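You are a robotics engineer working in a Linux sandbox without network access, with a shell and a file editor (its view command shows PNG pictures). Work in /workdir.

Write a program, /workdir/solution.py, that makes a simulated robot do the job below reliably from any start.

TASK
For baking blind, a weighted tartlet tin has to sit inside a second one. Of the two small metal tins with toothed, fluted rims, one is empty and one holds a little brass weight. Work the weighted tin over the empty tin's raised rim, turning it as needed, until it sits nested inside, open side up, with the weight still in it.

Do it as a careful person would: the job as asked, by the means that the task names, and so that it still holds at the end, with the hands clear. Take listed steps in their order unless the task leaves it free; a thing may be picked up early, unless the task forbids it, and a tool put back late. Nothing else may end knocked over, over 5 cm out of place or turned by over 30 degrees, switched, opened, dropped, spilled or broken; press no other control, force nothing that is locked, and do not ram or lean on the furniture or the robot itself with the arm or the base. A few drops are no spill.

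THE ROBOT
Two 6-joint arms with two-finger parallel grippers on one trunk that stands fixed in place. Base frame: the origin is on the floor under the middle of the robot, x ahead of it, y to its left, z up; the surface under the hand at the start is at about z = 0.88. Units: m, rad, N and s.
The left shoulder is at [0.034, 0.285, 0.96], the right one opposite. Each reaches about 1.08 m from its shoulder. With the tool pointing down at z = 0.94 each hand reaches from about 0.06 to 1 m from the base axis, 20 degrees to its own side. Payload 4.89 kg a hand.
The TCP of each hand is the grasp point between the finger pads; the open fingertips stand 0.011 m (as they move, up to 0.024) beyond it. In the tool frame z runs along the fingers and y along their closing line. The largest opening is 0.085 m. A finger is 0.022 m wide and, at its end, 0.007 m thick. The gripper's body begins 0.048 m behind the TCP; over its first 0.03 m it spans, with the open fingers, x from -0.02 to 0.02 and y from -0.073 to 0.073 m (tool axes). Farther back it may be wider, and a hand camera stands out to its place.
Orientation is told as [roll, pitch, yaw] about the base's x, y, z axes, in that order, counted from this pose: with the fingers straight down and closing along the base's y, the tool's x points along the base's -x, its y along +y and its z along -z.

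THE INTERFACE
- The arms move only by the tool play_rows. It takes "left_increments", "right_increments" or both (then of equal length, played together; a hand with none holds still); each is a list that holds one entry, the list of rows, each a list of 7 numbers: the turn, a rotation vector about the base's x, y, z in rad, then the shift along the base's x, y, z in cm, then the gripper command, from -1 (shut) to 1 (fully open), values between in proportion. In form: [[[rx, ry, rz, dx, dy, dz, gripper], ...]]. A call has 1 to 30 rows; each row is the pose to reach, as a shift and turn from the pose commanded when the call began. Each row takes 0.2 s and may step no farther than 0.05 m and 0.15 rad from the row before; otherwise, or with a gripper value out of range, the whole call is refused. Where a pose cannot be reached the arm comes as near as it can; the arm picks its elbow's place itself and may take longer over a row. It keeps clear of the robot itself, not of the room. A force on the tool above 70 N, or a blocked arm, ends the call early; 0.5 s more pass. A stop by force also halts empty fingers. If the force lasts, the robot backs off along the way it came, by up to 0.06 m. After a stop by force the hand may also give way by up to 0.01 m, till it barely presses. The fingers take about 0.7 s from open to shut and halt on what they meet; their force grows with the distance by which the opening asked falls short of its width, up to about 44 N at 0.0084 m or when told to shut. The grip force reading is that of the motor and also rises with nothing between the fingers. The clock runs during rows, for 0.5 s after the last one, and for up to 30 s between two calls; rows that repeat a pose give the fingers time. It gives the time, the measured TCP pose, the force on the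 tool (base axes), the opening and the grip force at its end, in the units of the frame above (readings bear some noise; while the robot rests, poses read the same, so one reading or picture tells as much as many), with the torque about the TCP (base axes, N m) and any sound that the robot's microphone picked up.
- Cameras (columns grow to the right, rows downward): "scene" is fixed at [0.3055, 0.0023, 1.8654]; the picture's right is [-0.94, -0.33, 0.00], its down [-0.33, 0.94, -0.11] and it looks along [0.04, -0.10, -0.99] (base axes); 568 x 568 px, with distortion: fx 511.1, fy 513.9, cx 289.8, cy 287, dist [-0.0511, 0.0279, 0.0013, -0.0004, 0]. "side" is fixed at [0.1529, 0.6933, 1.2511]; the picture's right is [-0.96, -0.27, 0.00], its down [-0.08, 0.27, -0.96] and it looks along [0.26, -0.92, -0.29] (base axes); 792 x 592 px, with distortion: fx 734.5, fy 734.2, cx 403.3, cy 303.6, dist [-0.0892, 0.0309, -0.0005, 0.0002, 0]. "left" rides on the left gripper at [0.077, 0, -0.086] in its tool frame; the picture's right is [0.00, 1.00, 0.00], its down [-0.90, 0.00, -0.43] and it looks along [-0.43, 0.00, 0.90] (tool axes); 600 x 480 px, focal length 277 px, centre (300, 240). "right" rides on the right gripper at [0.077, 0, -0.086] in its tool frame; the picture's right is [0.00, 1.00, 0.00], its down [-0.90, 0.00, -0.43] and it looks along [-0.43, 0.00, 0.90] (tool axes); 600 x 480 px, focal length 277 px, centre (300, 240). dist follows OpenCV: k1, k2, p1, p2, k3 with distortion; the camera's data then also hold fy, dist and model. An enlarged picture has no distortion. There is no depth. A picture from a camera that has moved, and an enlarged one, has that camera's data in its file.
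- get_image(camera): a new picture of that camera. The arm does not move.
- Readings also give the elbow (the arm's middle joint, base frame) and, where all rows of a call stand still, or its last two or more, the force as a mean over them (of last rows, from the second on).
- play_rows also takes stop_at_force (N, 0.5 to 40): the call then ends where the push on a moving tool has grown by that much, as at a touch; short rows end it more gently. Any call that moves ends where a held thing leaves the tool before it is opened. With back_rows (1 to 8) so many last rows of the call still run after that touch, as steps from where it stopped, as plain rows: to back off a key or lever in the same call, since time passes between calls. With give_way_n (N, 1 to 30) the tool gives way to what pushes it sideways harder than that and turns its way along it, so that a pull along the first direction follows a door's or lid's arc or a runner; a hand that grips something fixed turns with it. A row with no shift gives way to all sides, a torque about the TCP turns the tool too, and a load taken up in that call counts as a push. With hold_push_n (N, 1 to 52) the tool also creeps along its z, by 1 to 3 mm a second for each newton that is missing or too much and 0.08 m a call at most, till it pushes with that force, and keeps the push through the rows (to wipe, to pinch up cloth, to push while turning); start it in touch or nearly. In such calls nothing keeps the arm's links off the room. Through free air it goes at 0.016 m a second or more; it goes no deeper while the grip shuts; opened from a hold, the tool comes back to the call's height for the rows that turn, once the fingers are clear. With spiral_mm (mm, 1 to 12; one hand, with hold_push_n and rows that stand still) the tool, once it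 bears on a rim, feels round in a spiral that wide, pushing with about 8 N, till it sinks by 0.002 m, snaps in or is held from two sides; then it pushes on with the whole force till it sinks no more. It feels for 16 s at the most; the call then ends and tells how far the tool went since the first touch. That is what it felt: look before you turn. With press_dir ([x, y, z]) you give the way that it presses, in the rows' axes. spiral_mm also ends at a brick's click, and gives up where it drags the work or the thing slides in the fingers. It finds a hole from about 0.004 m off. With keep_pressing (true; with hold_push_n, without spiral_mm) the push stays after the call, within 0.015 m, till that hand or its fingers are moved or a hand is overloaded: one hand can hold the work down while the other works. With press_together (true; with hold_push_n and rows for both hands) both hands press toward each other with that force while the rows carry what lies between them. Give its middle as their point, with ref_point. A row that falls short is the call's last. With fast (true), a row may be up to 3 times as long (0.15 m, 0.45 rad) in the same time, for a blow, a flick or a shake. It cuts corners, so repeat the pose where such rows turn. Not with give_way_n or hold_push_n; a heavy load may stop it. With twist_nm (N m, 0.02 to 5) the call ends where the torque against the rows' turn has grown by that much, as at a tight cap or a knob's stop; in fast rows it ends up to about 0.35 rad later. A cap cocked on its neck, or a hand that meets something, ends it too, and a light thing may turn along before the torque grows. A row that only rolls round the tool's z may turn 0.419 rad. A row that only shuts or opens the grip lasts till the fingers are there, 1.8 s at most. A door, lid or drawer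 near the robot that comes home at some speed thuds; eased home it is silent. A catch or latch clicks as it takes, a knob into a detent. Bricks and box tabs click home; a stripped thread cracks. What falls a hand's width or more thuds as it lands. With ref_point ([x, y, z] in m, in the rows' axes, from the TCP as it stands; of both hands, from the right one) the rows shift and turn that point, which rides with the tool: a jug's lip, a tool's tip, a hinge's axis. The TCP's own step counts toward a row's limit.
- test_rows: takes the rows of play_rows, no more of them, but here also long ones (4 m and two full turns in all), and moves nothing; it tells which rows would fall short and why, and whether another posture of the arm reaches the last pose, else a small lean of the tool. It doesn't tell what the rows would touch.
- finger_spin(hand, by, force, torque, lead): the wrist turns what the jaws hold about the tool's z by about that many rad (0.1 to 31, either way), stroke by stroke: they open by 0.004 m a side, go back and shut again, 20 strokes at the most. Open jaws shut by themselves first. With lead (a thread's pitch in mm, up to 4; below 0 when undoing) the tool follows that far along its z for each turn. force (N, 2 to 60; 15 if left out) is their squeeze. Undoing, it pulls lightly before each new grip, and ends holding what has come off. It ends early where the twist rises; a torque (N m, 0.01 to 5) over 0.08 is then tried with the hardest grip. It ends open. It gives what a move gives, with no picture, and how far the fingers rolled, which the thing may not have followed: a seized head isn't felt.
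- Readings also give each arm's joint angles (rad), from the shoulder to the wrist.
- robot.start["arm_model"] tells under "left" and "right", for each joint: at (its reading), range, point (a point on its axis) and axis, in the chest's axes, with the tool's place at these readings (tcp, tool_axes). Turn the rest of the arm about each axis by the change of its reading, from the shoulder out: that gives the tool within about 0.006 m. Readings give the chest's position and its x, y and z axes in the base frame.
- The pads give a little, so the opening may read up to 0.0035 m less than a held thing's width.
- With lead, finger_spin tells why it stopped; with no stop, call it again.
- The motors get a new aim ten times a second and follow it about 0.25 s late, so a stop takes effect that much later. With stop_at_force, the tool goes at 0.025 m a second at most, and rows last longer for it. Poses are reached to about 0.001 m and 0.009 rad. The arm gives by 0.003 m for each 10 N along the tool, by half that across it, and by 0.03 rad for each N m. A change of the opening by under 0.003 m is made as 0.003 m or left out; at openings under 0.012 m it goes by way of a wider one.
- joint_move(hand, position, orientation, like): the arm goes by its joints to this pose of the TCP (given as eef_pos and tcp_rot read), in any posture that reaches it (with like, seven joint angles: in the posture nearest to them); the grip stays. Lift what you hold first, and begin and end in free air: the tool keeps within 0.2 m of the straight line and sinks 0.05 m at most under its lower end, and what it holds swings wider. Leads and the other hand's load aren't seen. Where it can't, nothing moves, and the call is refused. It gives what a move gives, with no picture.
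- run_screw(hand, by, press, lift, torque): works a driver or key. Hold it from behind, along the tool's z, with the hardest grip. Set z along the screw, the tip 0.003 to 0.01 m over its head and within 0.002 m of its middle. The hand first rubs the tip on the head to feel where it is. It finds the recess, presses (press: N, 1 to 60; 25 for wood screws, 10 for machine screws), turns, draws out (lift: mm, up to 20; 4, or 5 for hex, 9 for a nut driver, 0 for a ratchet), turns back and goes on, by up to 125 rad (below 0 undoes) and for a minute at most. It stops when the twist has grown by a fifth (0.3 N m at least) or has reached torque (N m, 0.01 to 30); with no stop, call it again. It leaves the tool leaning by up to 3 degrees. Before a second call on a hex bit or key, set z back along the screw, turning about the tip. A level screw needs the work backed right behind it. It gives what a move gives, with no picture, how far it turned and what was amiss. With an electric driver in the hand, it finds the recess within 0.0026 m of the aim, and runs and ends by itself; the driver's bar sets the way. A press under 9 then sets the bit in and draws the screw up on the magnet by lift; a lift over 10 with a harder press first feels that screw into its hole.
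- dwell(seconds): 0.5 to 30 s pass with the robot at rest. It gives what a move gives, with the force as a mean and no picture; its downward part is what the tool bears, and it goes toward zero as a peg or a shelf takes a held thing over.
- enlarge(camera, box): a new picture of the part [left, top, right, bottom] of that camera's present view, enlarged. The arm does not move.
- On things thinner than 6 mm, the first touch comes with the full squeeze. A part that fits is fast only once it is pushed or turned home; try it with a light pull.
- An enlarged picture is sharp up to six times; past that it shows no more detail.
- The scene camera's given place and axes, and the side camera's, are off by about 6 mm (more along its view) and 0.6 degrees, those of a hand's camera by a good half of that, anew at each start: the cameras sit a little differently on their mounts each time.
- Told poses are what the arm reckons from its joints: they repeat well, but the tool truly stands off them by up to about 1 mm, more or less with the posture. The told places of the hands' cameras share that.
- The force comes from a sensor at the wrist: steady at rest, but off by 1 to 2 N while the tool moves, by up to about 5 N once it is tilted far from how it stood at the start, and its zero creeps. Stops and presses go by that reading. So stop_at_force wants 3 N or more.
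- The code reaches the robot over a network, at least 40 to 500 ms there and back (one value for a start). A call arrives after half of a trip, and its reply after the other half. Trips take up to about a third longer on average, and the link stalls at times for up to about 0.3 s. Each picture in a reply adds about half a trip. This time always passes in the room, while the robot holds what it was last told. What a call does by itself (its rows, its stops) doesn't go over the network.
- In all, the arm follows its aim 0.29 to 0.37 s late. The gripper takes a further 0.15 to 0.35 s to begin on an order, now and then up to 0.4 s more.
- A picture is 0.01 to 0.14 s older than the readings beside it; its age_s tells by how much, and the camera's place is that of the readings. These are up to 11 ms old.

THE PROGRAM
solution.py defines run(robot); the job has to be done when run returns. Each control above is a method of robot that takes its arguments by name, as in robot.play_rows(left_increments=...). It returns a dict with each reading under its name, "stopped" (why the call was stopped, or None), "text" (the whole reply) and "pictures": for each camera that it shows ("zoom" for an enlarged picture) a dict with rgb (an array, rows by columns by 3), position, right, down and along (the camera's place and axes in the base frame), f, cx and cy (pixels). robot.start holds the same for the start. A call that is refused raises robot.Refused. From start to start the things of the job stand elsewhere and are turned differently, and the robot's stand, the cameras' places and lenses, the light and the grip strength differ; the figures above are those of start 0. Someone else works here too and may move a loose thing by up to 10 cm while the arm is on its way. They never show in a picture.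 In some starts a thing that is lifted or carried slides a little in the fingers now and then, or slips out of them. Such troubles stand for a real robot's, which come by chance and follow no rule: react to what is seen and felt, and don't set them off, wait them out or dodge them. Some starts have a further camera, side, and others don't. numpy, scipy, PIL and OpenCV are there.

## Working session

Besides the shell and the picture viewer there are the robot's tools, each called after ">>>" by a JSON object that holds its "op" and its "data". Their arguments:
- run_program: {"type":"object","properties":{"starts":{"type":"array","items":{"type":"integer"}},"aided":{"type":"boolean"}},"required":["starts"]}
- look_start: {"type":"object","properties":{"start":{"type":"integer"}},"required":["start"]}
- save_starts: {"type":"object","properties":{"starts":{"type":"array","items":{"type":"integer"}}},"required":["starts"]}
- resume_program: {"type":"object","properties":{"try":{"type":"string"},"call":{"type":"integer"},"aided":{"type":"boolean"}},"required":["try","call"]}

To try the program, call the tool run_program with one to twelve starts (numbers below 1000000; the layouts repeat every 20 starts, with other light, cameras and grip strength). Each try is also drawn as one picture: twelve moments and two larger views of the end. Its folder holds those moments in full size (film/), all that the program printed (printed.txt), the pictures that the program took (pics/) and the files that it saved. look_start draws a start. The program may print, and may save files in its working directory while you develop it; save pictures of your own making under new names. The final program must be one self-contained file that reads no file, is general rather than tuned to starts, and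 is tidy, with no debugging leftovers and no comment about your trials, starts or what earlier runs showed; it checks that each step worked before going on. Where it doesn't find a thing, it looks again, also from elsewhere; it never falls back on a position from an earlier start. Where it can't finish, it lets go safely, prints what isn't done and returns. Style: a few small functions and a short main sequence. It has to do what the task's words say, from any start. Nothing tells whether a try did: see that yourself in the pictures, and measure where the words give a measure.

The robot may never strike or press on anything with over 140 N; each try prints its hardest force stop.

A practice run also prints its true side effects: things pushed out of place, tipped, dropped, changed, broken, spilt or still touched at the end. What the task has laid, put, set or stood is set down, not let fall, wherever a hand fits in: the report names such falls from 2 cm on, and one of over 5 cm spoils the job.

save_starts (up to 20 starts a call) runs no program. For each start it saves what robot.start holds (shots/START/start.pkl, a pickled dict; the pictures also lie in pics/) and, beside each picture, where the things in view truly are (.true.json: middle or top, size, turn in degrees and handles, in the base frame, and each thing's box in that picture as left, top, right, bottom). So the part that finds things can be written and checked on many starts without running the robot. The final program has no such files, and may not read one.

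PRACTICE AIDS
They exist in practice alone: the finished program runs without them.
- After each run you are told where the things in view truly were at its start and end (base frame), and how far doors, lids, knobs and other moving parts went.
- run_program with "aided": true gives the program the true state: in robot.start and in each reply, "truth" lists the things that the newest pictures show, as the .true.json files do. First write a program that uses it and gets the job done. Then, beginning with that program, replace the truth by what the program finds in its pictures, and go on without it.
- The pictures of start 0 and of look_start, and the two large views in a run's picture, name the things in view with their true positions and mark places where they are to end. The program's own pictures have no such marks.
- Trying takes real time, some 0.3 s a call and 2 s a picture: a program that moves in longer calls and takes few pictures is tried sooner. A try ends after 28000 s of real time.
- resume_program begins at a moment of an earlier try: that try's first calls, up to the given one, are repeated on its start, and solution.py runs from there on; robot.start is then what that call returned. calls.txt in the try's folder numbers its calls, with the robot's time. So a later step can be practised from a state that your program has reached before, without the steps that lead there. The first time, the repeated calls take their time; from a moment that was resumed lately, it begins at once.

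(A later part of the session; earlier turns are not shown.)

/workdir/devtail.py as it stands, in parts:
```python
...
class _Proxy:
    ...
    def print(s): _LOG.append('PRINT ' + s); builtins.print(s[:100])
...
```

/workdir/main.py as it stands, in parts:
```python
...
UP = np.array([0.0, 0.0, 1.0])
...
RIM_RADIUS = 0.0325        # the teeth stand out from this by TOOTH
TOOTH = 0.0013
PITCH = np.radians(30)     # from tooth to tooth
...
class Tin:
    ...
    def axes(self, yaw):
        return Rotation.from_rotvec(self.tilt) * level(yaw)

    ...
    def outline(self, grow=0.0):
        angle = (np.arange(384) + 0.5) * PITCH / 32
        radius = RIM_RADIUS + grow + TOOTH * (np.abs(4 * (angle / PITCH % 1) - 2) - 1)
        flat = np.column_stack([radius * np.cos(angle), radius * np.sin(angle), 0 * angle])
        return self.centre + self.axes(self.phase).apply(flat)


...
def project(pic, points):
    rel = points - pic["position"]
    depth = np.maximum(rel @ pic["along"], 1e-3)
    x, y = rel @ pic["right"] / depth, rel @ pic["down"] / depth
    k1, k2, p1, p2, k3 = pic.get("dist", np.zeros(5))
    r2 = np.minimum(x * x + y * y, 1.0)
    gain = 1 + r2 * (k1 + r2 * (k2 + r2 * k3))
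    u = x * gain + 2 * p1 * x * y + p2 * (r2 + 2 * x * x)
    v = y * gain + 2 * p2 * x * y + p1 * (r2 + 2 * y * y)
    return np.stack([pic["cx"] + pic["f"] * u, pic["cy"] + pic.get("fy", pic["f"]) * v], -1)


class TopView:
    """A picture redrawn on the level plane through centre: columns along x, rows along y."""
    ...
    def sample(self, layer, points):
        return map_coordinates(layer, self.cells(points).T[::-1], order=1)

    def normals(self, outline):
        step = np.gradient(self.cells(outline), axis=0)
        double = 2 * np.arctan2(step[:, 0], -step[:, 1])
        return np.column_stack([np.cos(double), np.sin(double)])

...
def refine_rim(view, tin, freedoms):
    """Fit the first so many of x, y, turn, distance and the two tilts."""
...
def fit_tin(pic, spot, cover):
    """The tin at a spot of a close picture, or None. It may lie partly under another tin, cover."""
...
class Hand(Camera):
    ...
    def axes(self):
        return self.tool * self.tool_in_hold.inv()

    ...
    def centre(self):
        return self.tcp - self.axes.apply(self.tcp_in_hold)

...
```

>>> {"op": "run_program", "data": {"starts": [21,25,37,26], "aided": true}}

```text
start 21: the program ran to its end; ended at 714 s after 459 calls; force stops 0; side effects: weight tipped; picture: runs/013_start21/film.png
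truly, at the start (base frame, m): fluted tartlet tin middle [0.884, 0.035, 0.889], turned 165.0 degrees; fluted tartlet tin middle [0.947, -0.033, 0.889], turned -149.0 degrees; sponge middle [0.739, 0.414, 0.895]
truly, at the end (base frame, m): fluted tartlet tin middle [0.928, -0.01, 0.889], turned 150.0 degrees; fluted tartlet tin middle [0.969, -0.061, 0.889], turned -127.0 degrees; churn crank middle [0.762, 0.58, 0.99], turned to -0.1 degrees (shut 0.0, open 360.0); sponge middle [0.739, 0.414, 0.895]; butter churn middle [0.757, 0.587, 0.98], turned -45.0 degrees
truly, parts that move: churn crank turns from 0 (shut) to 360 (open) degrees: -0.1 at the start, -0.1 to -0.1 on the way, -0.1 at the end; coffee mill drawer slides from 0 (shut) to 78 (open) mm: 0 at the start, 0 to 0 on the way, 0 at the end
Trouble: the hand's camera does not show the empty tin
Trouble: no camera shows both the tin with the weight in it and the empty one
Trouble: no camera shows both the tin with the weight in it and the empty one
Trouble: stopped in row 6 (right hand): the held thing left the tool; the commanded pose is now the 
Trouble: the fingers met something beside the weighted tin
Trouble: stopped in row 5 (right hand): the held thing left the tool; the commanded pose is now the 
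Trouble: the hand's camera does not show the tin with the weight in it
Trouble: stopped in row 5 (right hand): the held thing left the tool; the commanded pose is now the 
Not done: the weighted tin is not nested in the empty one.

start 25: the program ran to its end; ended at 131 s after 85 calls; force stops 0; side effects: none; picture: runs/013_start25/film.png
truly, at the start (base frame, m): fluted tartlet tin middle [0.4, 0.1, 0.889], turned 120.0 degrees; fluted tartlet tin middle [0.397, -0.142, 0.889], turned -175.0 degrees; lettuce leaf middle [0.638, 0.289, 0.912], turned 145.0 degrees; apple middle [0.633, 0.094, 0.909], turned 91.0 degrees; lettuce leaf middle [0.658, 0.299, 0.905], turned 120.0 degrees; salad bowl middle [0.66, 0.3, 0.91], turned 90.0 degrees; pudding basin middle [0.63, -0.19, 0.908], turned 90.0 degrees; twenty gram weight middle [0.4, 0.1, 0.893], turned 90.0 degrees; lettuce leaf middle [0.66, 0.3, 0.893], turned 90.0 degrees; onion middle [0.636, -0.034, 0.91], turned 90.0 degrees; dial middle [0.62, -0.45, 0.928], turned to 0.0 degrees (shut 0.0, open 355.0); sponge middle [0.565, 0.47, 0.895]; kitchen timer middle [0.62, -0.45, 0.897], turned -90.0 degrees; five hundred gram weight middle [0.8, -0.22, 0.906], turned -90.0 degrees; two hundred gram weight middle [0.8, -0.158, 0.899], turned -90.0 degrees; rice jug middle [0.758, -0.43, 0.925], turned -180.0 degrees
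truly, at the end (base frame, m): fluted tartlet tin middle [0.397, -0.144, 0.9], turned 125.0 degrees; fluted tartlet tin middle [0.397, -0.144, 0.889], turned -176.0 degrees; dial middle [0.62, -0.45, 0.928], turned to 0.0 degrees (shut 0.0, open 355.0); sponge middle [0.565, 0.47, 0.895]; kitchen timer middle [0.62, -0.45, 0.897], turned -90.0 degrees; churn crank middle [0.699, 0.571, 0.99], turned to -0.1 degrees (shut 0.0, open 360.0); lettuce leaf middle [0.638, 0.289, 0.912], turned 145.0 degrees; lettuce leaf middle [0.658, 0.299, 0.905], turned 120.0 degrees; salad bowl middle [0.66, 0.3, 0.91], turned 90.0 degrees; lettuce leaf middle [0.66, 0.3, 0.893], turned 90.0 degrees; butter churn middle [0.701, 0.58, 0.98], turned -90.0 degrees; twenty gram weight middle [0.397, -0.144, 0.904], turned 111.0 degrees; pudding basin middle [0.63, -0.19, 0.908], turned 90.0 degrees; nutcracker lever middle [0.67, -0.75, 1.122], turned to -95.0 degrees (shut -95.0, open 3.0); rice jug middle [0.758, -0.43, 0.925], turned -180.0 degrees
truly, parts that move: dial turns from 0 (shut) to 355 (open) degrees: 0 at the start, 0 to 0 on the way, 0 at the end; churn crank turns from 0 (shut) to 360 (open) degrees: -0.1 at the start, -0.1 to -0.1 on the way, -0.1 at the end; nutcracker lever turns from -95 (shut) to 3 (open) degrees: -95 at the start, -95 to -95 on the way, -95 at the end
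Trouble: stopped in row 5 (right hand): the held thing left the tool; the commanded pose is now the 
Done: the weighted tin sits nested in the empty one.

start 37: the program ran to its end; ended at 88 s after 66 calls; force stops 0; side effects: none; picture: runs/013_start37/film.png
truly, at the start (base frame, m): fluted tartlet tin middle [0.813, 0.106, 0.889], turned 165.0 degrees; fluted tartlet tin middle [0.943, -0.124, 0.889], turned -34.0 degrees
truly, at the end (base frame, m): fluted tartlet tin middle [0.942, -0.124, 0.9], turned 177.0 degrees; fluted tartlet tin middle [0.942, -0.124, 0.889], turned -34.0 degrees; sponge middle [0.668, 0.484, 0.895]; churn crank middle [0.692, 0.651, 0.99], turned to -0.1 degrees (shut 0.0, open 360.0); butter churn middle [0.686, 0.658, 0.98], turned -45.0 degrees
truly, parts that move: churn crank turns from 0 (shut) to 360 (open) degrees: -0.1 at the start, -0.1 to -0.1 on the way, -0.1 at the end; dial turns from 0 (shut) to 355 (open) degrees: 0 at the start, 0 to 0 on the way, 0 at the end
Done: the weighted tin sits nested in the empty one.

start 26: the program ran to its end; ended at 75 s after 58 calls; force stops 0; side effects: none; picture: runs/013_start26/film.png
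truly, at the start (base frame, m): fluted tartlet tin middle [0.35, 0.1, 0.889], turned 120.0 degrees; fluted tartlet tin middle [0.281, -0.202, 0.889], turned 178.0 degrees; dial middle [0.57, -0.45, 0.928], turned to 0.0 degrees (shut 0.0, open 355.0); kitchen timer middle [0.57, -0.45, 0.897], turned -90.0 degrees; pudding basin middle [0.58, -0.19, 0.908], turned 90.0 degrees; rice jug middle [0.708, -0.43, 0.925], turned -180.0 degrees; apple middle [0.583, 0.094, 0.909], turned 91.0 degrees; twenty gram weight middle [0.35, 0.1, 0.893], turned 90.0 degrees; five hundred gram weight middle [0.75, -0.22, 0.906], turned -90.0 degrees; onion middle [0.586, -0.034, 0.91], turned 90.0 degrees; lettuce leaf middle [0.588, 0.29, 0.912], turned 145.0 degrees; two hundred gram weight middle [0.75, -0.158, 0.899], turned -90.0 degrees; lettuce leaf middle [0.608, 0.3, 0.905], turned 120.0 degrees; salad bowl middle [0.61, 0.3, 0.91], turned 90.0 degrees; lettuce leaf middle [0.61, 0.3, 0.893], turned 90.0 degrees; hundred gram weight middle [0.75, -0.096, 0.895], turned -90.0 degrees
truly, at the end (base frame, m): fluted tartlet tin middle [0.281, -0.203, 0.9], turned 118.0 degrees; fluted tartlet tin middle [0.281, -0.202, 0.889], turned 178.0 degrees; dial middle [0.57, -0.45, 0.928], turned to 0.0 degrees (shut 0.0, open 355.0); sponge middle [0.515, 0.47, 0.895]; kitchen timer middle [0.57, -0.45, 0.897], turned -90.0 degrees; churn crank middle [0.649, 0.571, 0.99], turned to -0.1 degrees (shut 0.0, open 360.0); lettuce leaf middle [0.588, 0.29, 0.912], turned 145.0 degrees; lettuce leaf middle [0.608, 0.3, 0.905], turned 120.0 degrees; salad bowl middle [0.61, 0.3, 0.91], turned 90.0 degrees; lettuce leaf middle [0.61, 0.3, 0.893], turned 90.0 degrees; butter churn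 middle [0.65, 0.58, 0.98], turned -90.0 degrees; rice jug middle [0.708, -0.43, 0.925], turned -180.0 degrees; nutcracker lever middle [0.62, -0.75, 1.122], turned to -95.0 degrees (shut -95.0, open 3.0); pudding basin middle [0.58, -0.19, 0.908], turned 90.0 degrees; twenty gram weight middle [0.281, -0.202, 0.904], turned 88.0 degrees; apple middle [0.583, 0.094, 0.909], turned 91.0 degrees
truly, parts that move: dial turns from 0 (shut) to 355 (open) degrees: 0 at the start, 0 to 0 on the way, 0 at the end; churn crank turns from 0 (shut) to 360 (open) degrees: -0.1 at the start, -0.1 to -0.1 on the way, -0.1 at the end; nutcracker lever turns from -95 (shut) to 3 (open) degrees: -95 at the start, -95 to -95 on the way, -95 at the end
Done: the weighted tin sits nested in the empty one.
```

```bash
cd /workdir && cat > lg.sh <<'EOF'
#!/bin/bash
# compact log: drops picture calls and fits of non-tins
grep -v -E 'get_image|enlarge|test_rows' runs/$1/log.txt | awk '!(/^   (fit|slid)/ && !/ERR/)' | sed -E 's/ +/ /g; s/\[ /[/g; s/ \]/]/g; s/\.( |\])/\1/g' | cut -c1-150
EOF
chmod +x lg.sh; for s in 25 37 26; do ./lg.sh 013_start$s | grep -E 'calib|hand |slid|touch|rubbed|final|miss|left the'; done; echo; ./lg.sh 013_start21 | grep -E 'TRUE|PRINT|calib|hand|cov1|stop|held' | head -70
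```

```text
 slid [380.2 105.3 898] ph0.7 t[0 0] ERR [-19.8 5.3 -0] tt0
 slid [387.8 -134.7 898] ph5.2 t[0 0] ERR [-9.2 7.3 0] tt0
 hand right lean 0 heading 58 (np.float64(0.0), True, np.float64(0.0), np.float64(0.620237507948897))
 calib [-0.5 1.7 -3] misfit 0.9 [400.5 99.5 896.6] ph29.7 t[-0.2 0.3] ERR [0.5 -0.5 -1.4] tt0
 miss [0 -0.7 -0.2]
35 r t52.1 [0.3952, 0.0066, 0.9331] r[0 0 63] Fz-0.6 g0.0527/0.1 row 5 (right hand): the held thing left the tool;
PRINT Trouble: stopped in row 5 (right hand): the held thing left the tool; the commanded pose is now the measured one
 slid [380.9 51.8 898] ph2.2 t[0 0] ERR [-20.1 5.8 0] tt0
 slid [387.8 -134.8 898] ph5.2 t[0 0] ERR [-9.2 7.2 0] tt0
 hand right lean 0 heading 55 (np.float64(0.0), False, np.float64(0.0), np.float64(0.5755884309676695))
 miss [0 0.1 0.1]
 slid [397.1 -140.7 896] ph4.8 t[0 0] ERR [0.1 1.3 -2] tt0
 slid [397.5 -142.5 896] ph4.9 t[0 0] ERR [0.5 -0.5 -2] tt0
 miss [-0 -0.1 -0.1]
 touch [-0.3 0.1 -3.5]
 rubbed [0.4 0.2 -3.7]
 slid [397.3 -143.7 896] ph4.1 t[0 0] ERR [0.3 0.3 -2] tt0
 final [0 0.4 8.5] tilt 1.1 turn 0.8
 slid [924.8 -119.3 898] ph26.6 t[0 0] ERR [-18.2 4.7 0] tt0
 hand right lean 15 heading 19 (np.float64(0.0), True, np.float64(0.2617993877991494), np.float64(0.9157201661626251))
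 calib [-0.1 3.6 -4.3] misfit 0.5 [812.7 107.2 895] ph14.7 t[-0.5 0.2] ERR [-0.3 1.1 -3] tt0
 miss [0.1 -0.8 -0.4]
 miss [0.4 0.7 0.2]
 miss [-0.2 0.2 0.1]
 slid [941.5 -122 894.4] ph26.4 t[0 0] ERR [-1.5 2 -3.6] tt0
 slid [942.4 -122.4 894.4] ph26.5 t[0 0] ERR [-0.6 1.6 -3.6] tt0
 miss [0.3 -0.8 -0.1]
 miss [0.2 0.5 0.7]
 miss [-0.6 0.3 0.1]
 touch [0.1 -0.5 -0.2]
 rubbed [0.6 0.2 -0.1]
 slid [942.7 -122.6 894.4] ph25.5 t[0 0] ERR [0.7 1.4 -3.6] tt0
 final [-0.5 0.1 11.3] tilt 0.1 turn 1.4
 slid [345.4 95 898] ph29.9 t[0 0] ERR [-4.6 -5 0] tt0
 slid [345.2 95 898] ph29.9 t[0 0] ERR [-4.8 -5 -0] tt0
 slid [283.6 -207.5 898] ph27.8 t[0 0] ERR [2.6 -5.5 0] tt0
 hand right lean 0 heading 60 (np.float64(0.0), True, np.float64(0.0), np.float64(0.5915534849967391))
 calib [1.4 0.5 -5.6] misfit 0.8 [351.1 99.2 895.8] ph29.6 t[0.1 0.4] ERR [1 -0.8 -2.2] tt0
 miss [-0.1 0.1 0]
 slid [282.1 -201.2 894.9] ph27.6 t[0 0] ERR [1.1 0.8 -3.1] tt0
 slid [282.2 -202.2 894.9] ph27.8 t[0 0] ERR [1.2 -0.2 -3.1] tt0
 miss [-0.4 0 0.2]
 touch [0.6 0.4 -1.6]
 rubbed [0.5 0.1 -1.7]
 slid [282.5 -202.3 894.9] ph27.4 t[0 0] ERR [1.5 -0.3 -3.1] tt0
 final [-0.3 -0.3 10.3] tilt 1.1 turn 0.6

 fit sh0.47 s0.93 g-0.25 b0.000 cov1 [867.3 40.9 915.4] ph14.6 t[0 0] ERR [-16.7 5.9 17.4] tt0
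 fit sh1.00 s0.98 g0.51 b0.000 cov1 [938.2 -27.4 908.1] ph1.5 t[0 0] ERR [-8.8 5.6 10.1] tt0
 hand right lean 25 heading 24 (np.float64(0.0), True, np.float64(0.4363323129985824), np.float64(0.9640443491267365))
 TRUE (884,35,889 y165 t0) (947,-33,889 y-149 t0) (884,35,893 y135 t0)
 calib [-4.1 0.9 1.4] misfit 1.3 [883.8 34.8 895.3] ph14.9 t[-0.1 -0.2] ERR [-0.2 -0.3 -2.7] tt0
33 r t46.6 [0.8807, 0.0337, 0.907] r[-0 -25 15] Fz0.4 g0.0764/0.1 stop 
 TRUE (884,34,889 y165 t0) (947,-33,889 y-149 t0) (884,35,893 y135 t0)
41 r t61.4 [0.8822, 0.0327, 0.9072] r[-0 -25 45] Fz0.3 g0.0764/0.1 stop 
 TRUE (884,34,889 y165 t0) (947,-33,889 y-149 t0) (884,35,893 y134 t0)
 TRUE (884,34,914 y165 t0) (947,-33,889 y-149 t0) (884,35,918 y134 t0)
 TRUE (887,29,916 y152 t0) (947,-33,889 y-149 t0) (887,30,920 y122 t0)
 fit sh1.00 s0.94 g0.54 b0.000 cov1 [944.7 -33.1 895.5] ph1.4 t[0 0] ERR [-2.3 -0.1 -2.5] tt0
 TRUE (945,-33,915 y152 t0) (947,-33,889 y-149 t0) (945,-32,919 y121 t0)
 TRUE (945,-33,915 y152 t0) (947,-33,889 y-149 t0) (945,-32,920 y121 t0)
 TRUE (945,-33,916 y152 t0) (947,-33,889 y-149 t0) (945,-32,920 y121 t0)
 TRUE (945,-33,915 y152 t0) (947,-33,889 y-149 t0) (945,-32,920 y121 t0)
 fit sh0.61 s0.93 g0.56 b0.013 cov1 [946 -34.1 895.4] ph1.6 t[0 0] ERR [-1 -1.1 -2.6] tt0
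 TRUE (946,-34,910 y152 t0) (947,-33,889 y-149 t0) (945,-33,914 y122 t0)
60 r t92.7 [0.9424, -0.0356, 0.9203] r[-1 -25 33] Fz0.8 g0.0573/18.8 stop row 13 (right hand): the force on the tool change
 TRUE (946,-34,900 y152 t0) (946,-34,889 y-148 t0) (945,-34,904 y122 t0)
 TRUE (947,-33,900 y152 t1) (947,-33,889 y-148 t0) (947,-33,904 y122 t1)
 TRUE (946,-33,900 y152 t1) (947,-33,889 y-148 t0) (946,-33,904 y122 t1)
 fit sh0.59 s0.79 g-0.14 b0.001 cov1 [939.3 -42.1 883.8] ph1.7 t[0 0] ERR [-7.7 -9.1 -14.2] tt0
 fit sh0.60 s0.78 g-0.13 b0.003 cov1 [939.6 -42.1 882.9] ph2.5 t[0 0] ERR [-7.4 -9.1 -15.1] tt0
PRINT Trouble: the hand's camera does not show the empty tin
 fit sh0.55 s0.78 g-0.21 b0.000 cov1 [925.7 -28.1 918.2] ph2.2 t[0 0] ERR [-20.3 4.9 9.2] tt1
 fit sh0.54 s0.80 g-0.18 b0.000 cov1 [930.9 -32.9 898.8] ph3.1 t[0 0] ERR [-16.1 0.1 0.8] tt0
 fit sh0.56 s0.83 g-0.16 b0.000 cov1 [933 -42.2 893.5] ph2.8 t[0 0] ERR [-14 -9.2 -4.5] tt0
 fit sh0.57 s0.83 g-0.18 b0.000 cov1 [931.3 -42.2 897.1] ph1.8 t[0 0] ERR [-15.7 -9.2 -0.9] tt0
 fit sh0.71 s0.73 g-0.15 b0.013 cov1 [918.9 -46.8 896.2] ph1.2 t[0 0] ERR [-28.1 -13.8 -1.8] tt0
 fit sh0.70 s0.72 g-0.14 b0.015 cov1 [916.9 -47.2 897.8] ph1.4 t[0 0] ERR [-30.1 -14.2 -0.2] tt0
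 fit sh0.58 s0.72 g-0.17 b0.000 cov1 [932.7 -22.8 902.1] ph29.9 t[0 0] ERR [-14.3 10.2 4.1] tt0
 fit sh0.58 s0.73 g-0.16 b0.000 cov1 [933.2 -23.5 901.3] ph0.1 t[0 0] ERR [-13.8 9.5 3.3] tt0
PRINT Trouble: no camera shows both the tin with the weight in it and the empty one
 fit sh0.54 s0.79 g-0.19 b0.000 cov1 [930.7 -32.5 900.3] ph3.0 t[0 0] ERR [-16.3 0.5 2.3] tt0
 fit sh0.54 s0.79 g-0.19 b0.000 cov1 [929.8 -32 902.9] ph3.0 t[0 0] ERR [-16.2 1 -6.1] tt1
 fit sh0.57 s0.82 g-0.17 b0.000 cov1 [930.8 -42.4 897.3] ph2.3 t[0 0] ERR [-16.2 -9.4 -0.7] tt0
 fit sh0.58 s0.80 g-0.17 b0.000 cov1 [930.3 -42.4 898.5] ph2.0 t[0 0] ERR [-16.7 -9.4 0.5] tt0
 fit sh0.70 s0.73 g-0.15 b0.015 cov1 [918.1 -47 897.2] ph1.4 t[0 0] ERR [-28.9 -14 -0.8] tt0
 fit sh0.71 s0.71 g-0.15 b0.011 cov1 [921.6 -46.2 894.2] ph2.7 t[0 0] ERR [-25.4 -13.2 -3.8] tt0
 fit sh0.58 s0.77 g-0.17 b0.000 cov1 [934.4 -24.2 899.7] ph1.1 t[0 0] ERR [-12.6 8.8 1.7] tt0
 fit sh0.58 s0.74 g-0.18 b0.000 cov1 [932.5 -22.2 903.2] ph0.2 t[0 0] ERR [-13.5 10.8 -5.8] tt1
PRINT Trouble: no camera shows both the tin with the weight in it and the empty one
 fit sh0.54 s0.79 g-0.20 b0.000 cov1 [930.8 -32.6 900.3] ph2.9 t[0 0] ERR [-16.2 0.4 2.3] tt0
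 fit sh0.54 s0.79 g-0.19 b0.000 cov1 [930.9 -32.8 900] ph2.9 t[0 0] ERR [-16.1 0.2 2] tt0
 fit sh0.55 s0.84 g-0.19 b0.000 cov1 [934.6 -42.2 891] ph2.6 t[0 0] ERR [-12.4 -9.2 -7] tt0
 fit sh0.55 s0.84 g-0.18 b0.000 cov1 [933.3 -42.5 893.6] ph1.8 t[0 0] ERR [-13.7 -9.5 -4.4] tt0
 fit sh0.71 s0.73 g-0.15 b0.012 cov1 [920.9 -46 894.8] ph1.2 t[0 0] ERR [-26.1 -13 -3.2] tt0
 fit sh0.51 s0.97 g0.76 b0.026 cov1 [947.5 -34.1 894.1] ph1.3 t[0 0] ERR [0.5 -1.1 -3.9] tt0
 hand right lean 30 heading 1 (np.float64(0.0), False, np.float64(0.5235987755982988), np.float64(0.961745043973232))
294 r t445.2 [0.9445, -0.034, 0.9167] r[-1 -30 3] Fz0.5 g0.0759/0.1 stop 
 TRUE (947,-35,900 y152 t1) (947,-34,889 y-149 t0) (947,-34,904 y122 t1)
 TRUE (947,-35,900 y152 t1) (947,-34,889 y-149 t0) (946,-34,904 y122 t1)
302 r t460.3 [0.9435, -0.0335, 0.9167] r[-1 -30 -27] Fz-0.1 g0.0764/0.0 stop 
 TRUE (947,-35,900 y152 t2) (947,-35,889 y-149 t0) (947,-34,904 y122 t2)
 TRUE (946,-35,925 y152 t2) (947,-35,889 y-149 t0) (946,-34,929 y122 t2)
 TRUE (947,-35,924 y152 t2) (947,-35,889 y-149 t0) (946,-34,928 y122 t2)
315 r t483.1 [0.881, 0.0341, 0.944] r[-0 -30 1] Fz0.1 g0.052/0.0 row 6 (right hand): the held thing left the tool;
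 TRUE (911,11,889 y159 t0) (965,-56,889 y-122 t0) (902,18,893 y150 t0)
PRINT Trouble: stopped in row 6 (right hand): the held thing left the tool; the commanded pose is now the measured one
 fit sh0.48 s0.93 g-0.25 b0.000 cov1 [893.2 17.9 917.1] ph8.4 t[0 0] ERR [-17.8 6.9 19.1] tt0
 fit sh1.00 s0.98 g0.46 b0.000 cov1 [955.9 -49.9 908] ph28.4 t[0 0] ERR [-9.1 6.1 10] tt0
 hand right lean 25 heading 22 (np.float64(0.0), False, np.float64(0.4363323129985824), np.float64(0.9715376044955821))
337 r t515.4 [0.9078, 0.0108, 0.9204] r[0 -26 9] Fz0.9 g0.0524/0.9 stop row 3 (right hand): the force on the tool changed
PRINT Trouble: the fingers met something beside the weighted tin
 fit sh0.49 s0.91 g-0.24 b0.000 cov1 [892.8 18.3 919.9] ph8.4 t[0 0] ERR [-18.2 7.3 21.9] tt0
 fit sh1.00 s0.98 g0.47 b0.000 cov1 [956 -50 907.8] ph28.3 t[0 0] ERR [-9 6 9.8] tt0
 hand right lean 25 heading 22 (np.float64(0.0), False, np.float64(0.4363323129985824), np.float64(0.9715268971875056))
361 r t551.9 [0.9086, 0.0109, 0.9069] r[0 -25 9] Fz0.2 g0.0764/0.1 stop 
 TRUE (912,11,889 y159 t0) (965,-56,889 y-122 t0) (902,18,893 y150 t0)
```

```bash
cd /workdir && ./lg.sh 013_start21 | grep -E 'TRUE|PRINT|^[0-9]+ [lr] ' | awk '/^361 /{p=1} p' | cut -c1-125 | grep -B3 -A1 -E 'row [0-9] .right hand.: the held thing left the tool;$|PRINT Trouble: the hand' | head -40; ./lg.sh 013_start25 | grep -E 'cov0' | cut -c1-120 | tail -12; ls runs/013_start25/pics | tail -12
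```

```text
372 r t570.7 [0.9092, 0.0088, 0.9091] r[-0 -25 39] Fz-0.3 g0.0637/0.0 
373 r t572.6 [0.9092, 0.0088, 0.9093] r[-0 -25 39] Fz0.0 g0.0573/18.1 
 TRUE (912,11,889 y159 t0) (965,-56,889 y-122 t0) (903,17,893 y150 t0)
374 r t574.4 [0.9096, 0.0088, 0.9357] r[-0 -25 39] Fz-0.4 g0.0531/0.1 row 5 (right hand): the held thing left the tool;
 TRUE (919,13,889 y157 t0) (965,-56,889 y-122 t0) (919,21,893 y148 t0)
--
421 r t652.5 [0.8815, 0.0327, 0.9461] r[-0 -25 22] Fz0.3 g0.0759/0.0 
422 r t654.7 [0.8166, -0.0357, 1.0935] r[-0 -25 22] Fz0.0 g0.0759/0.0 
423 r t659.2 [0.4497, -0.4193, 1.1708] r[0 0 0] Fz0.2 g0.0759/0.0 
PRINT Trouble: the hand's camera does not show the tin with the weight in it
424 l t660.6 [0.4497, 0.4198, 1.1705] r[0 -0 -0] Fz-0.1 g0.0764/0.2 
--
450 r t696.5 [0.9024, 0.0061, 0.936] r[-0 -25 29] Fz-0.3 g0.0573/18.9 
 TRUE (906,8,916 y148 t0) (965,-56,889 y-122 t0) (907,15,920 y140 t0)
 TRUE (906,8,915 y148 t0) (965,-56,889 y-122 t0) (907,15,920 y140 t0)
455 r t703.4 [0.9487, -0.0442, 0.9364] r[-0 -25 29] Fz0.5 g0.0531/0.0 row 5 (right hand): the held thing left the tool;
 TRUE (928,-10,889 y150 t0) (969,-61,889 y-127 t0) (942,-13,892 y0 t90)
 fit sh1.00 s0.96 g0.43 b0.045 cov0 [401.6 98.3 899.2] ph29.8 t[-0.3 0.2] ERR [1.6 -1.7 1.2] tt0
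 fit sh1.00 s0.96 g0.42 b0.058 cov0 [401.6 99.9 899.9] ph29.7 t[-0.2 0.3] ERR [1.5 -0.1 1.9] tt0
 fit sh1.00 s0.97 g0.53 b0.059 cov0 [400.5 99.5 896] ph29.8 t[-0.6 0.7] ERR [0.4 -0.5 -2] tt0
 fit sh1.00 s0.81 g0.37 b0.060 cov0 [401 99.7 920.9] ph29.7 t[-0.5 -0.2] ERR [1.1 -0.4 -3.1] tt0
 fit sh1.00 s0.97 g0.44 b0.000 cov0 [385.9 -133.7 903] ph5.0 t[-0.4 0.6] ERR [-11.2 8.2 5] tt0
 fit sh1.00 s0.97 g0.42 b0.038 cov0 [388.9 52.4 903.9] ph1.7 t[-0.1 -0.6] ERR [-12 6.4 5.9] tt0
 fit sh1.00 s0.96 g0.52 b0.041 cov0 [401.1 45.8 896.4] ph1.3 t[-0.5 0.3] ERR [0 -0.3 -1.6] tt0
 fit sh1.00 s0.97 g0.57 b0.057 cov0 [401.3 45.7 896.1] ph1.4 t[-0.6 0.4] ERR [0.2 -0.4 -1.9] tt0
 fit sh1.00 s0.80 g0.35 b0.063 cov0 [402 46.9 919.3] ph1.1 t[0 -0.1] ERR [1 0.9 -4.7] tt0
 fit sh1.00 s0.78 g0.39 b0.058 cov0 [392.2 -55.7 922] ph5.2 t[0.8 -0.1] ERR [1.2 0.5 -4] tt0
 fit sh1.00 s0.78 g0.16 b0.064 cov0 [397.9 -139.8 921.6] ph4.8 t[-0.8 0] ERR [0.9 2.1 -4.4] tt1
 fit sh1.00 s0.96 g0.23 b0.045 cov0 [397.3 -143.3 904.4] ph4.9 t[0.8 -0.8] ERR [0.5 0.8 -4.6] tt0
086_right.json
086_right.png
088_zoom.json
088_zoom.png
096_right.json
096_right.png
097_zoom.json
097_zoom.png
098_right.json
098_right.png
099_zoom.json
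099_zoom.png
```

```bash
cd /workdir && cat > show.py <<'EOF'
import sys, pickle, cv2, numpy as np
def DBG(*a): pass
exec(open('main.py').read())
def load(run):
    F = pickle.load(open(f'runs/{run}/fits.pkl','rb'))
    for f in F: f['run'] = run
    return F
def pic_of(f): return {**f['pic'], 'rgb': cv2.imdecode(f['pic']['rgb'], 1)}
def draw(f, tins, size=520):
    pic = pic_of(f); im = pic['rgb'][..., ::-1].copy()
    k = size / max(im.shape[:2]); im = cv2.resize(im, None, fx=k, fy=k, interpolation=cv2.INTER_AREA)
    for t in tins:
        if t is None: continue
        for p in (project(pic, t.outline())[::4] + 0.5) * k - 0.5: cv2.circle(im, tuple(np.int32(p.round())), 0, (0, 0, 255), -1)
    out = np.zeros((size, size, 3), np.uint8); out[:im.shape[0], :im.shape[1]] = im[:size, :size]
    cv2.putText(out, f"{f['run']} {f['n']}", (3, size - 5), 0, 0.45, (0, 255, 0), 1)
    return out
def grid(ims, n):
    ims = ims + [0 * ims[0]] * (-len(ims) % n)
    cv2.imwrite('v/m.png', np.vstack([np.hstack(ims[i:i + n]) for i in range(0, len(ims), n)]))
if __name__ == '__main__':
    ims = []
    for a in sys.argv[1:]:
        run, ns = a.split(':'); F = load(run)
        for n in ns.split(','):
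            f = [f for f in F if f['n'] == int(n)][0] if int(n) > 0 else F[int(n)]
            ims.append(draw(f, [fit_tin(pic_of(f), f['spot'], f['cover'] and Tin(*f['cover']))]))
    grid(ims, 3)
EOF
python3 show.py 013_start25:-2,-4,-8 013_start37:-2,-4,-1
```

```text
(no output)
```

View /workdir/v/m.png

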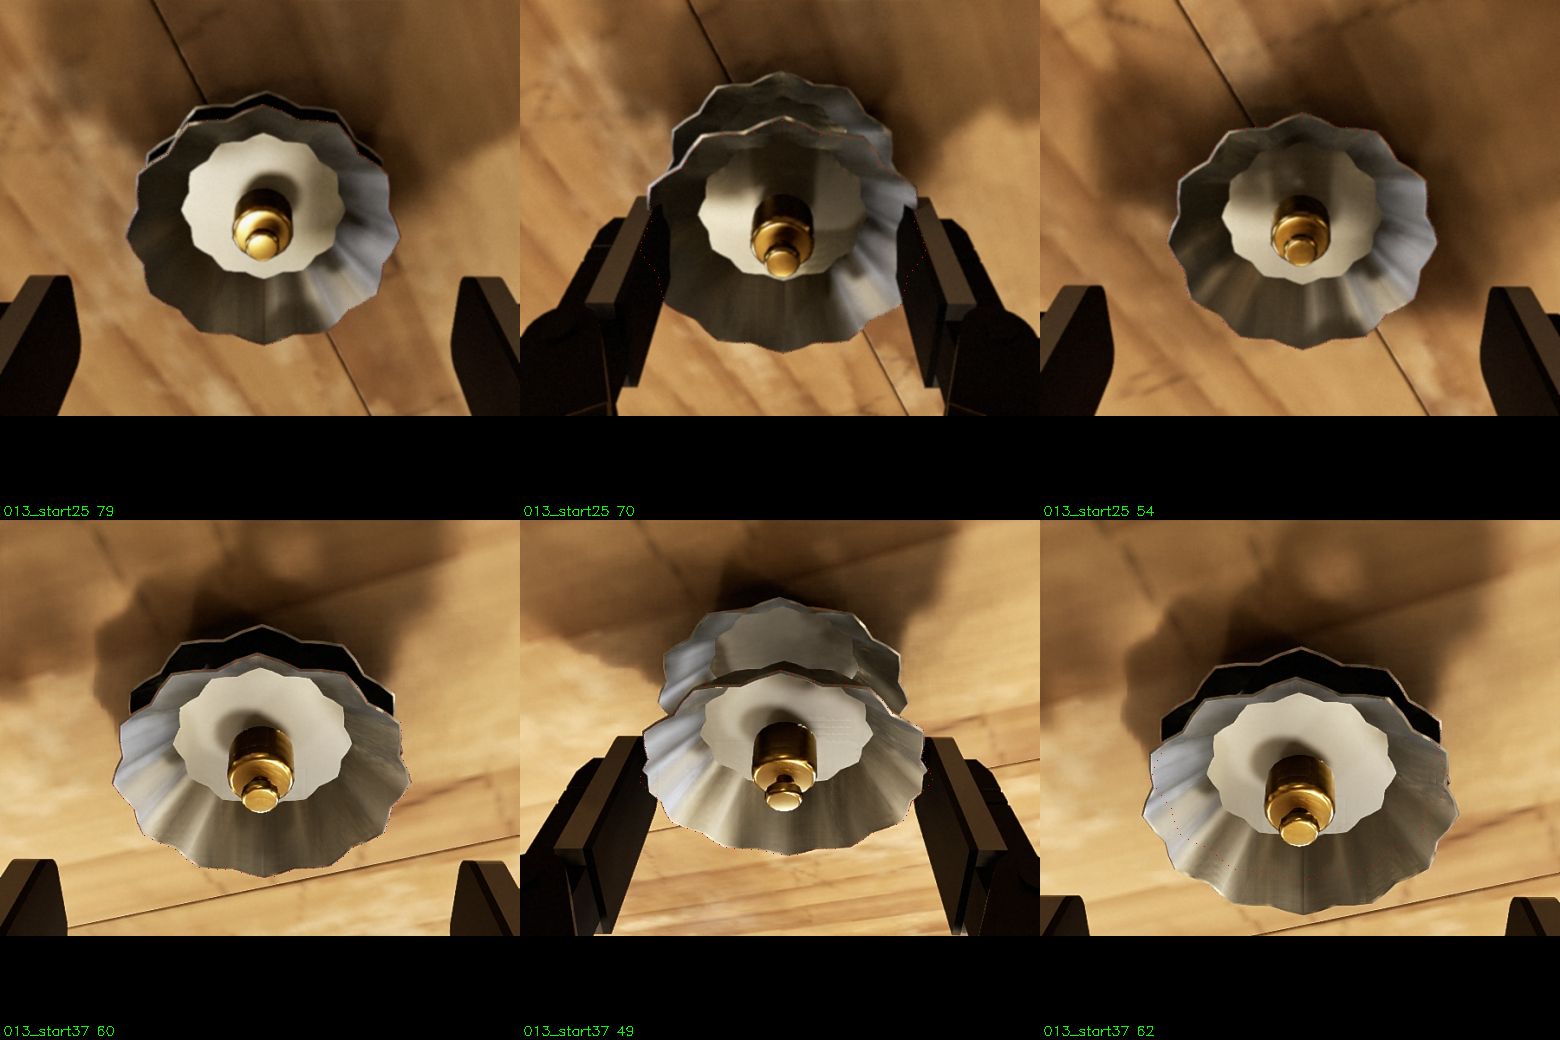

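```bash
cd /workdir && cat > prof.py <<'EOF'
from show import *
rows=[]
for run,ns in (('013_start25',(-2,-4,-8)),('013_start37',(-2,-4,-8)),('013_start26',(-2,-4,-8)),('013_start21',(5,9))):
    F=load(run)
    for n in ns:
        f=F[n]; pic=pic_of(f); t=fit_tin(pic,f['spot'],None)
        ang=np.linspace(0,2*np.pi,1400)
        r=RIM_RADIUS+TOOTH*(np.abs(4*(ang/PITCH%1)-2)-1)
        R=r[None]+np.linspace(0.002,-0.002,61)[:,None]
        P=t.centre+t.axes(t.phase).apply(np.stack([R*np.cos(ang),R*np.sin(ang),0*R],-1).reshape(-1,3))
        px=project(pic,P).reshape(61,-1,2).astype(np.float32)
        im=cv2.remap(pic['rgb'],px,None,cv2.INTER_CUBIC)[...,::-1].copy()
        im=(255*(im/255.)**0.6).astype(np.uint8)
        im[30,::12]=(0,0,255); im[-1]=0
        rows.append(im); 
    print(pic['rgb'].shape,pic['f'])
cv2.imwrite('v/m.png',np.vstack(rows))
EOF
python3 prof.py
```

```text
(480, 600, 3) 696.9
(480, 600, 3) 726.6
(480, 600, 3) 682.6
(480, 600, 3) 723.4
```

View /workdir/v/m.png

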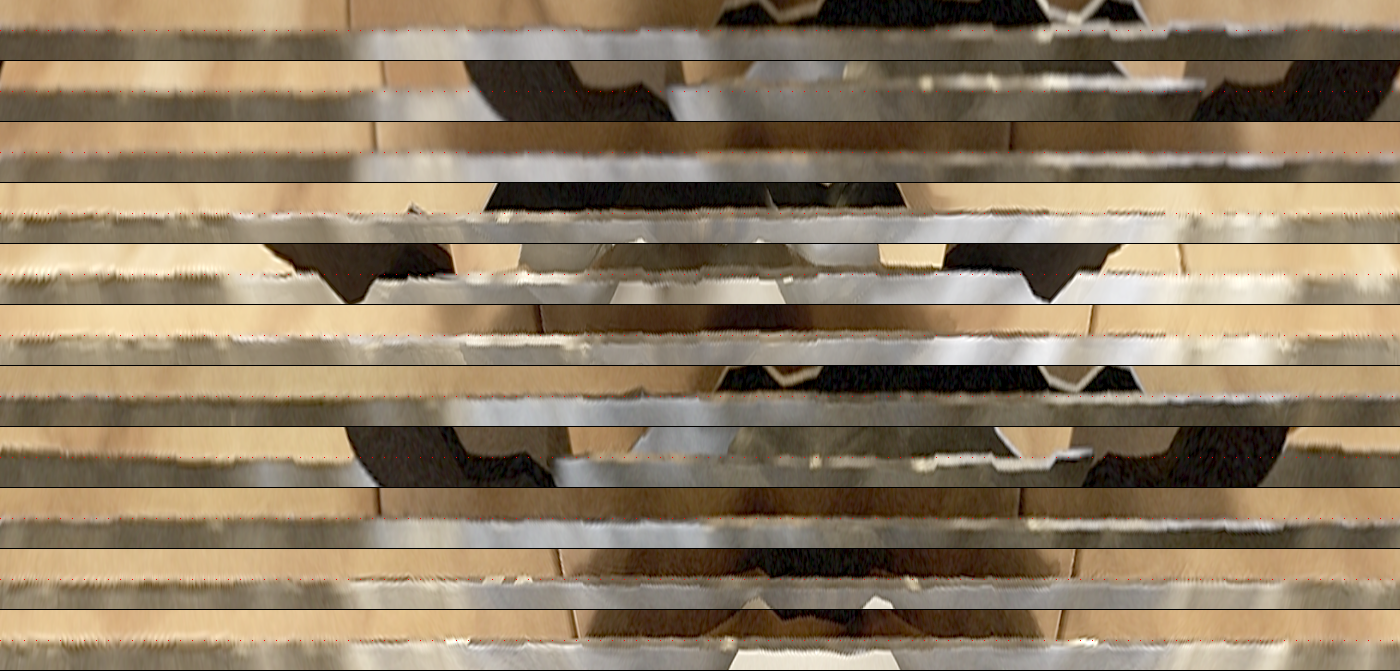

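```bash
cd /workdir && cat > t_size.py <<'EOF'
from show import *
import re
from multiprocessing import Pool
def polish(pic,tin,mode):
    cell,sat,thick,wo,ww=mode
    view=TopView(pic,tin.centre,0.04,cell)
    px=project(pic,view.points).astype(np.float32)
    logs=np.log(10+cv2.remap(pic['rgb'].astype(np.float32),px,None,cv2.INTER_LINEAR,borderMode=cv2.BORDER_REPLICATE))
    sl=[np.gradient(cv2.GaussianBlur(l,(0,0),0.9)) for l in (logs.mean(-1),ww*(logs[...,0]-logs[...,2]))]
    sq=np.array([(gx+1j*gy)**2 for gy,gx in sl]); m=np.abs(sq).sum(0)+1e-9
    fld=sq.sum(0)/np.sqrt(m)/(np.sqrt(m)+sat)
    E=np.dstack([fld.real,fld.imag])
    def agree(t):
        s=0
        for g,w in ((0,1),(thick,wo)):
            if w:
                o=t.outline(g); n=view.normals(o); s=s+w*sum(view.sample(E[...,k],o)*n[:,k] for k in (0,1))
        return s
    view.agreement=agree
    outs=[]
    for k in (-0.012,0,0.012):
        t=Tin(tin.centre+k*(view.eye-tin.centre),tin.phase,tin.tilt); t=refine_rim(view,t,6); outs.append((agree(t).mean(),t))
    return max(outs,key=lambda o:o[0])[1]
MODES=[None,(0.00015,0.05,0,0,1.5),(0.00015,0.05,0.0006,1,1.5),(0.00015,0.05,0.0006,0.6,1.5),(0.00015,0.1,0.0005,0.6,1.5),(0.00015,0.02,0.0005,0.6,1.5),(0.00015,0.05,0.0007,0.7,0.7),(0.0003,0.1,0,0,1.5)]
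def job(f):
    pic=pic_of(f); t=fit_tin(pic,f['spot'],None)
    if t is None: return None
    T=min(f['truth'],key=lambda T:np.linalg.norm(t.centre-0.009*UP-T['centre'])); c=np.array(T['centre'])+0.009*UP
    d=np.linalg.norm(pic['position']-c)
    cls='held' if d<0.135 else 'nest' if c[2]>0.903 else 'near' if d<0.165 else 'high'
    res=[]
    for m in MODES:
        u=t if m is None else polish(pic,t,m)
        res.append([1000*(u.centre[2]-c[2]),np.degrees(np.linalg.norm(u.tilt))])
    return f['run'],cls,np.array(res)
if __name__=='__main__':
    J=[]
    for run in sys.argv[1:]:
        n0=[int(l.split()[0]) for l in open(f'runs/{run}/log.txt').read().split('calib')[0].split('\n') if l[:1].isdigit()][-1]
        J+=[f for f in load(run) if f['n']>n0 and f['cover'] is None and 'ERR' in f['line'] and np.linalg.norm(f['pic']['position']-f['spot'])<0.22]
    R=[r for r in Pool(8).map(job,J) if r]
    for k,m in enumerate(MODES):
        s=[];al=[]
        for run in sys.argv[1:]:
            base=np.mean([r[2][k,0] for r in R if r[0]==run and r[1]=='near'])
            s.append(f"{base:.1f}:"+' '.join(c[:2]+str(np.round([r[2][k,0]-base for r in R if r[0]==run and r[1]==c][:3],1).tolist()).replace(' ','') for c in ('held','nest')))
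            al+=[r[2][k,0]-base for r in R if r[0]==run and r[1]!='near']
        print(m,f"mean {np.mean(al):.2f} sd {np.std(al):.2f} max {np.abs(al).max():.1f} tilt {np.mean([r[2][k,1] for r in R]):.2f}\n    ",' | '.join(s))
EOF
nproc; time python3 t_size.py 013_start25 013_start37 013_start26 013_start21
```

```text
2
None mean -0.77 sd 0.88 max 2.7 tilt 0.53
     -2.0:he[-1.1,-2.7,-2.1] ne[-2.6] | -3.6:he[-0.4,-0.5,-0.3] ne[0.3] | -3.1:he[-1.0,-1.6,-0.9] ne[-0.7] | -2.7:he[-0.3,-0.7,-1.1] ne[-0.7,-1.2,-1.2]
(0.00015, 0.05, 0, 0, 1.5) mean -0.47 sd 0.62 max 1.8 tilt 0.50
     -2.2:he[-1.2,-1.8,-1.7] ne[-1.4] | -3.7:he[-0.3,-0.3,-0.3] ne[0.1] | -3.5:he[-0.4,-0.6,-0.2] ne[-0.6] | -3.0:he[-0.2,-0.6,-1.0] ne[-0.4,-0.1,-0.8]
(0.00015, 0.05, 0.0006, 1, 1.5) mean -0.05 sd 0.35 max 0.8 tilt 0.54
     -4.1:he[-0.5,-0.8,-0.2] ne[-0.8] | -4.8:he[0.4,0.1,0.2] ne[0.3] | -5.1:he[0.2,-0.1,0.7] ne[0.1] | -3.9:he[0.5,-0.1,-0.2] ne[-0.2,-0.2,-0.1]
(0.00015, 0.05, 0.0006, 0.6, 1.5) mean 0.03 sd 0.36 max 0.9 tilt 0.52
     -4.1:he[-0.4,-0.5,-0.1] ne[-0.4] | -4.8:he[0.4,0.4,0.5] ne[0.3] | -5.1:he[0.3,0.1,0.9] ne[0.2] | -3.8:he[0.5,0.1,-0.3] ne[-0.2,-0.2,-0.1]
(0.00015, 0.1, 0.0005, 0.6, 1.5) mean -0.15 sd 0.57 max 1.3 tilt 0.46
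     -3.1:he[-1.3,-1.3,-1.0] ne[-1.3] | -4.7:he[0.4,0.4,0.5] ne[0.4] | -4.9:he[0.1,-0.1,0.7] ne[0.1] | -3.6:he[0.5,-0.0,-0.4] ne[-0.2,-0.3,-0.2]
(0.00015, 0.02, 0.0005, 0.6, 1.5) mean -0.13 sd 0.55 max 1.3 tilt 0.48
     -3.1:he[-1.1,-1.1,-1.0] ne[-1.3] | -4.7:he[0.4,0.4,0.5] ne[0.4] | -4.8:he[0.3,-0.1,0.7] ne[0.5] | -3.6:he[0.5,0.1,-0.4] ne[-0.3,-0.3,-0.2]
(0.00015, 0.05, 0.0007, 0.7, 0.7) mean 0.01 sd 0.40 max 0.8 tilt 0.49
     -4.4:he[-0.3,-0.5,-0.0] ne[-0.7] | -4.9:he[0.5,0.5,0.5] ne[0.3] | -5.2:he[0.4,0.0,0.8] ne[0.2] | -3.9:he[0.5,-0.2,-0.2] ne[-0.7,-0.1,-0.1]
(0.0003, 0.1, 0, 0, 1.5) mean -0.56 sd 0.71 max 2.3 tilt 0.58
     -2.2:he[-1.2,-2.0,-1.5] ne[-2.3] | -3.7:he[-0.4,-0.3,-0.2] ne[0.2] | -3.4:he[-0.6,-1.2,-0.5] ne[-1.3] | -3.0:he[-0.1,-0.5,-0.9] ne[-0.4,-0.5,-0.2]
real	1m43.968s
user	3m12.129s
sys	0m5.174s
```

```bash
cd /workdir && cat > t_cal.py <<'EOF'
from t_size import *
for run in sys.argv[1:]:
    n0=[int(l.split()[0]) for l in open(f'runs/{run}/log.txt').read().split('calib')[0].split('\n') if l[:1].isdigit()][-1]
    F=[f for f in load(run) if f['n']<=n0][-4:]
    A,b=[],[]
    for f in F:
        pic=pic_of(f); t=polish(pic,fit_tin(pic,f['spot'],None),MODES[2])
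        A.append(np.hstack([np.eye(3),-np.column_stack([pic['right'],pic['down'],pic['along']])])); b.append(t.centre)
    x,r=np.linalg.lstsq(np.vstack(A),np.hstack(b),rcond=None)[:2]
    print(run,(1000*(x[:3]-F[0]['truth'][0]['centre']-0.009*UP)).round(1),(1000*x[3:]).round(1),(1000*np.sqrt(r)).round(2),(1000*(np.vstack(A)@x-np.hstack(b))).round(1))
EOF
python3 t_cal.py 013_start25 013_start37 013_start26 013_start21
```

```text
013_start25 [ 0.5 -0.3 -2.1] [ 1.7 -1.9  0.4] [1.03] [ 0.1 -0.3  0.1  0.1  0.6 -0.5  0.2 -0.1  0.3 -0.4 -0.2  0.1]
013_start37 [-0.1  0.7 -2.6] [ 3.2 -1.5  1.7] [0.31] [-0.   0.1 -0.1  0.  -0.1  0.1 -0.1  0.1  0.1  0.  -0.1 -0.1]
013_start26 [ 0.4 -0.3 -2.2] [ 1.1 -1.1  2.7] [0.52] [-0.  -0.2  0.  -0.1 -0.2 -0.   0.   0.  -0.2  0.1  0.3  0.2]
013_start21 [-0.1  0.3 -2.2] [ 1.3 -2.3 -4.5] [0.24] [-0.1 -0.  -0.1  0.1  0.   0.1 -0.1  0.   0.   0.   0.   0. ]
```

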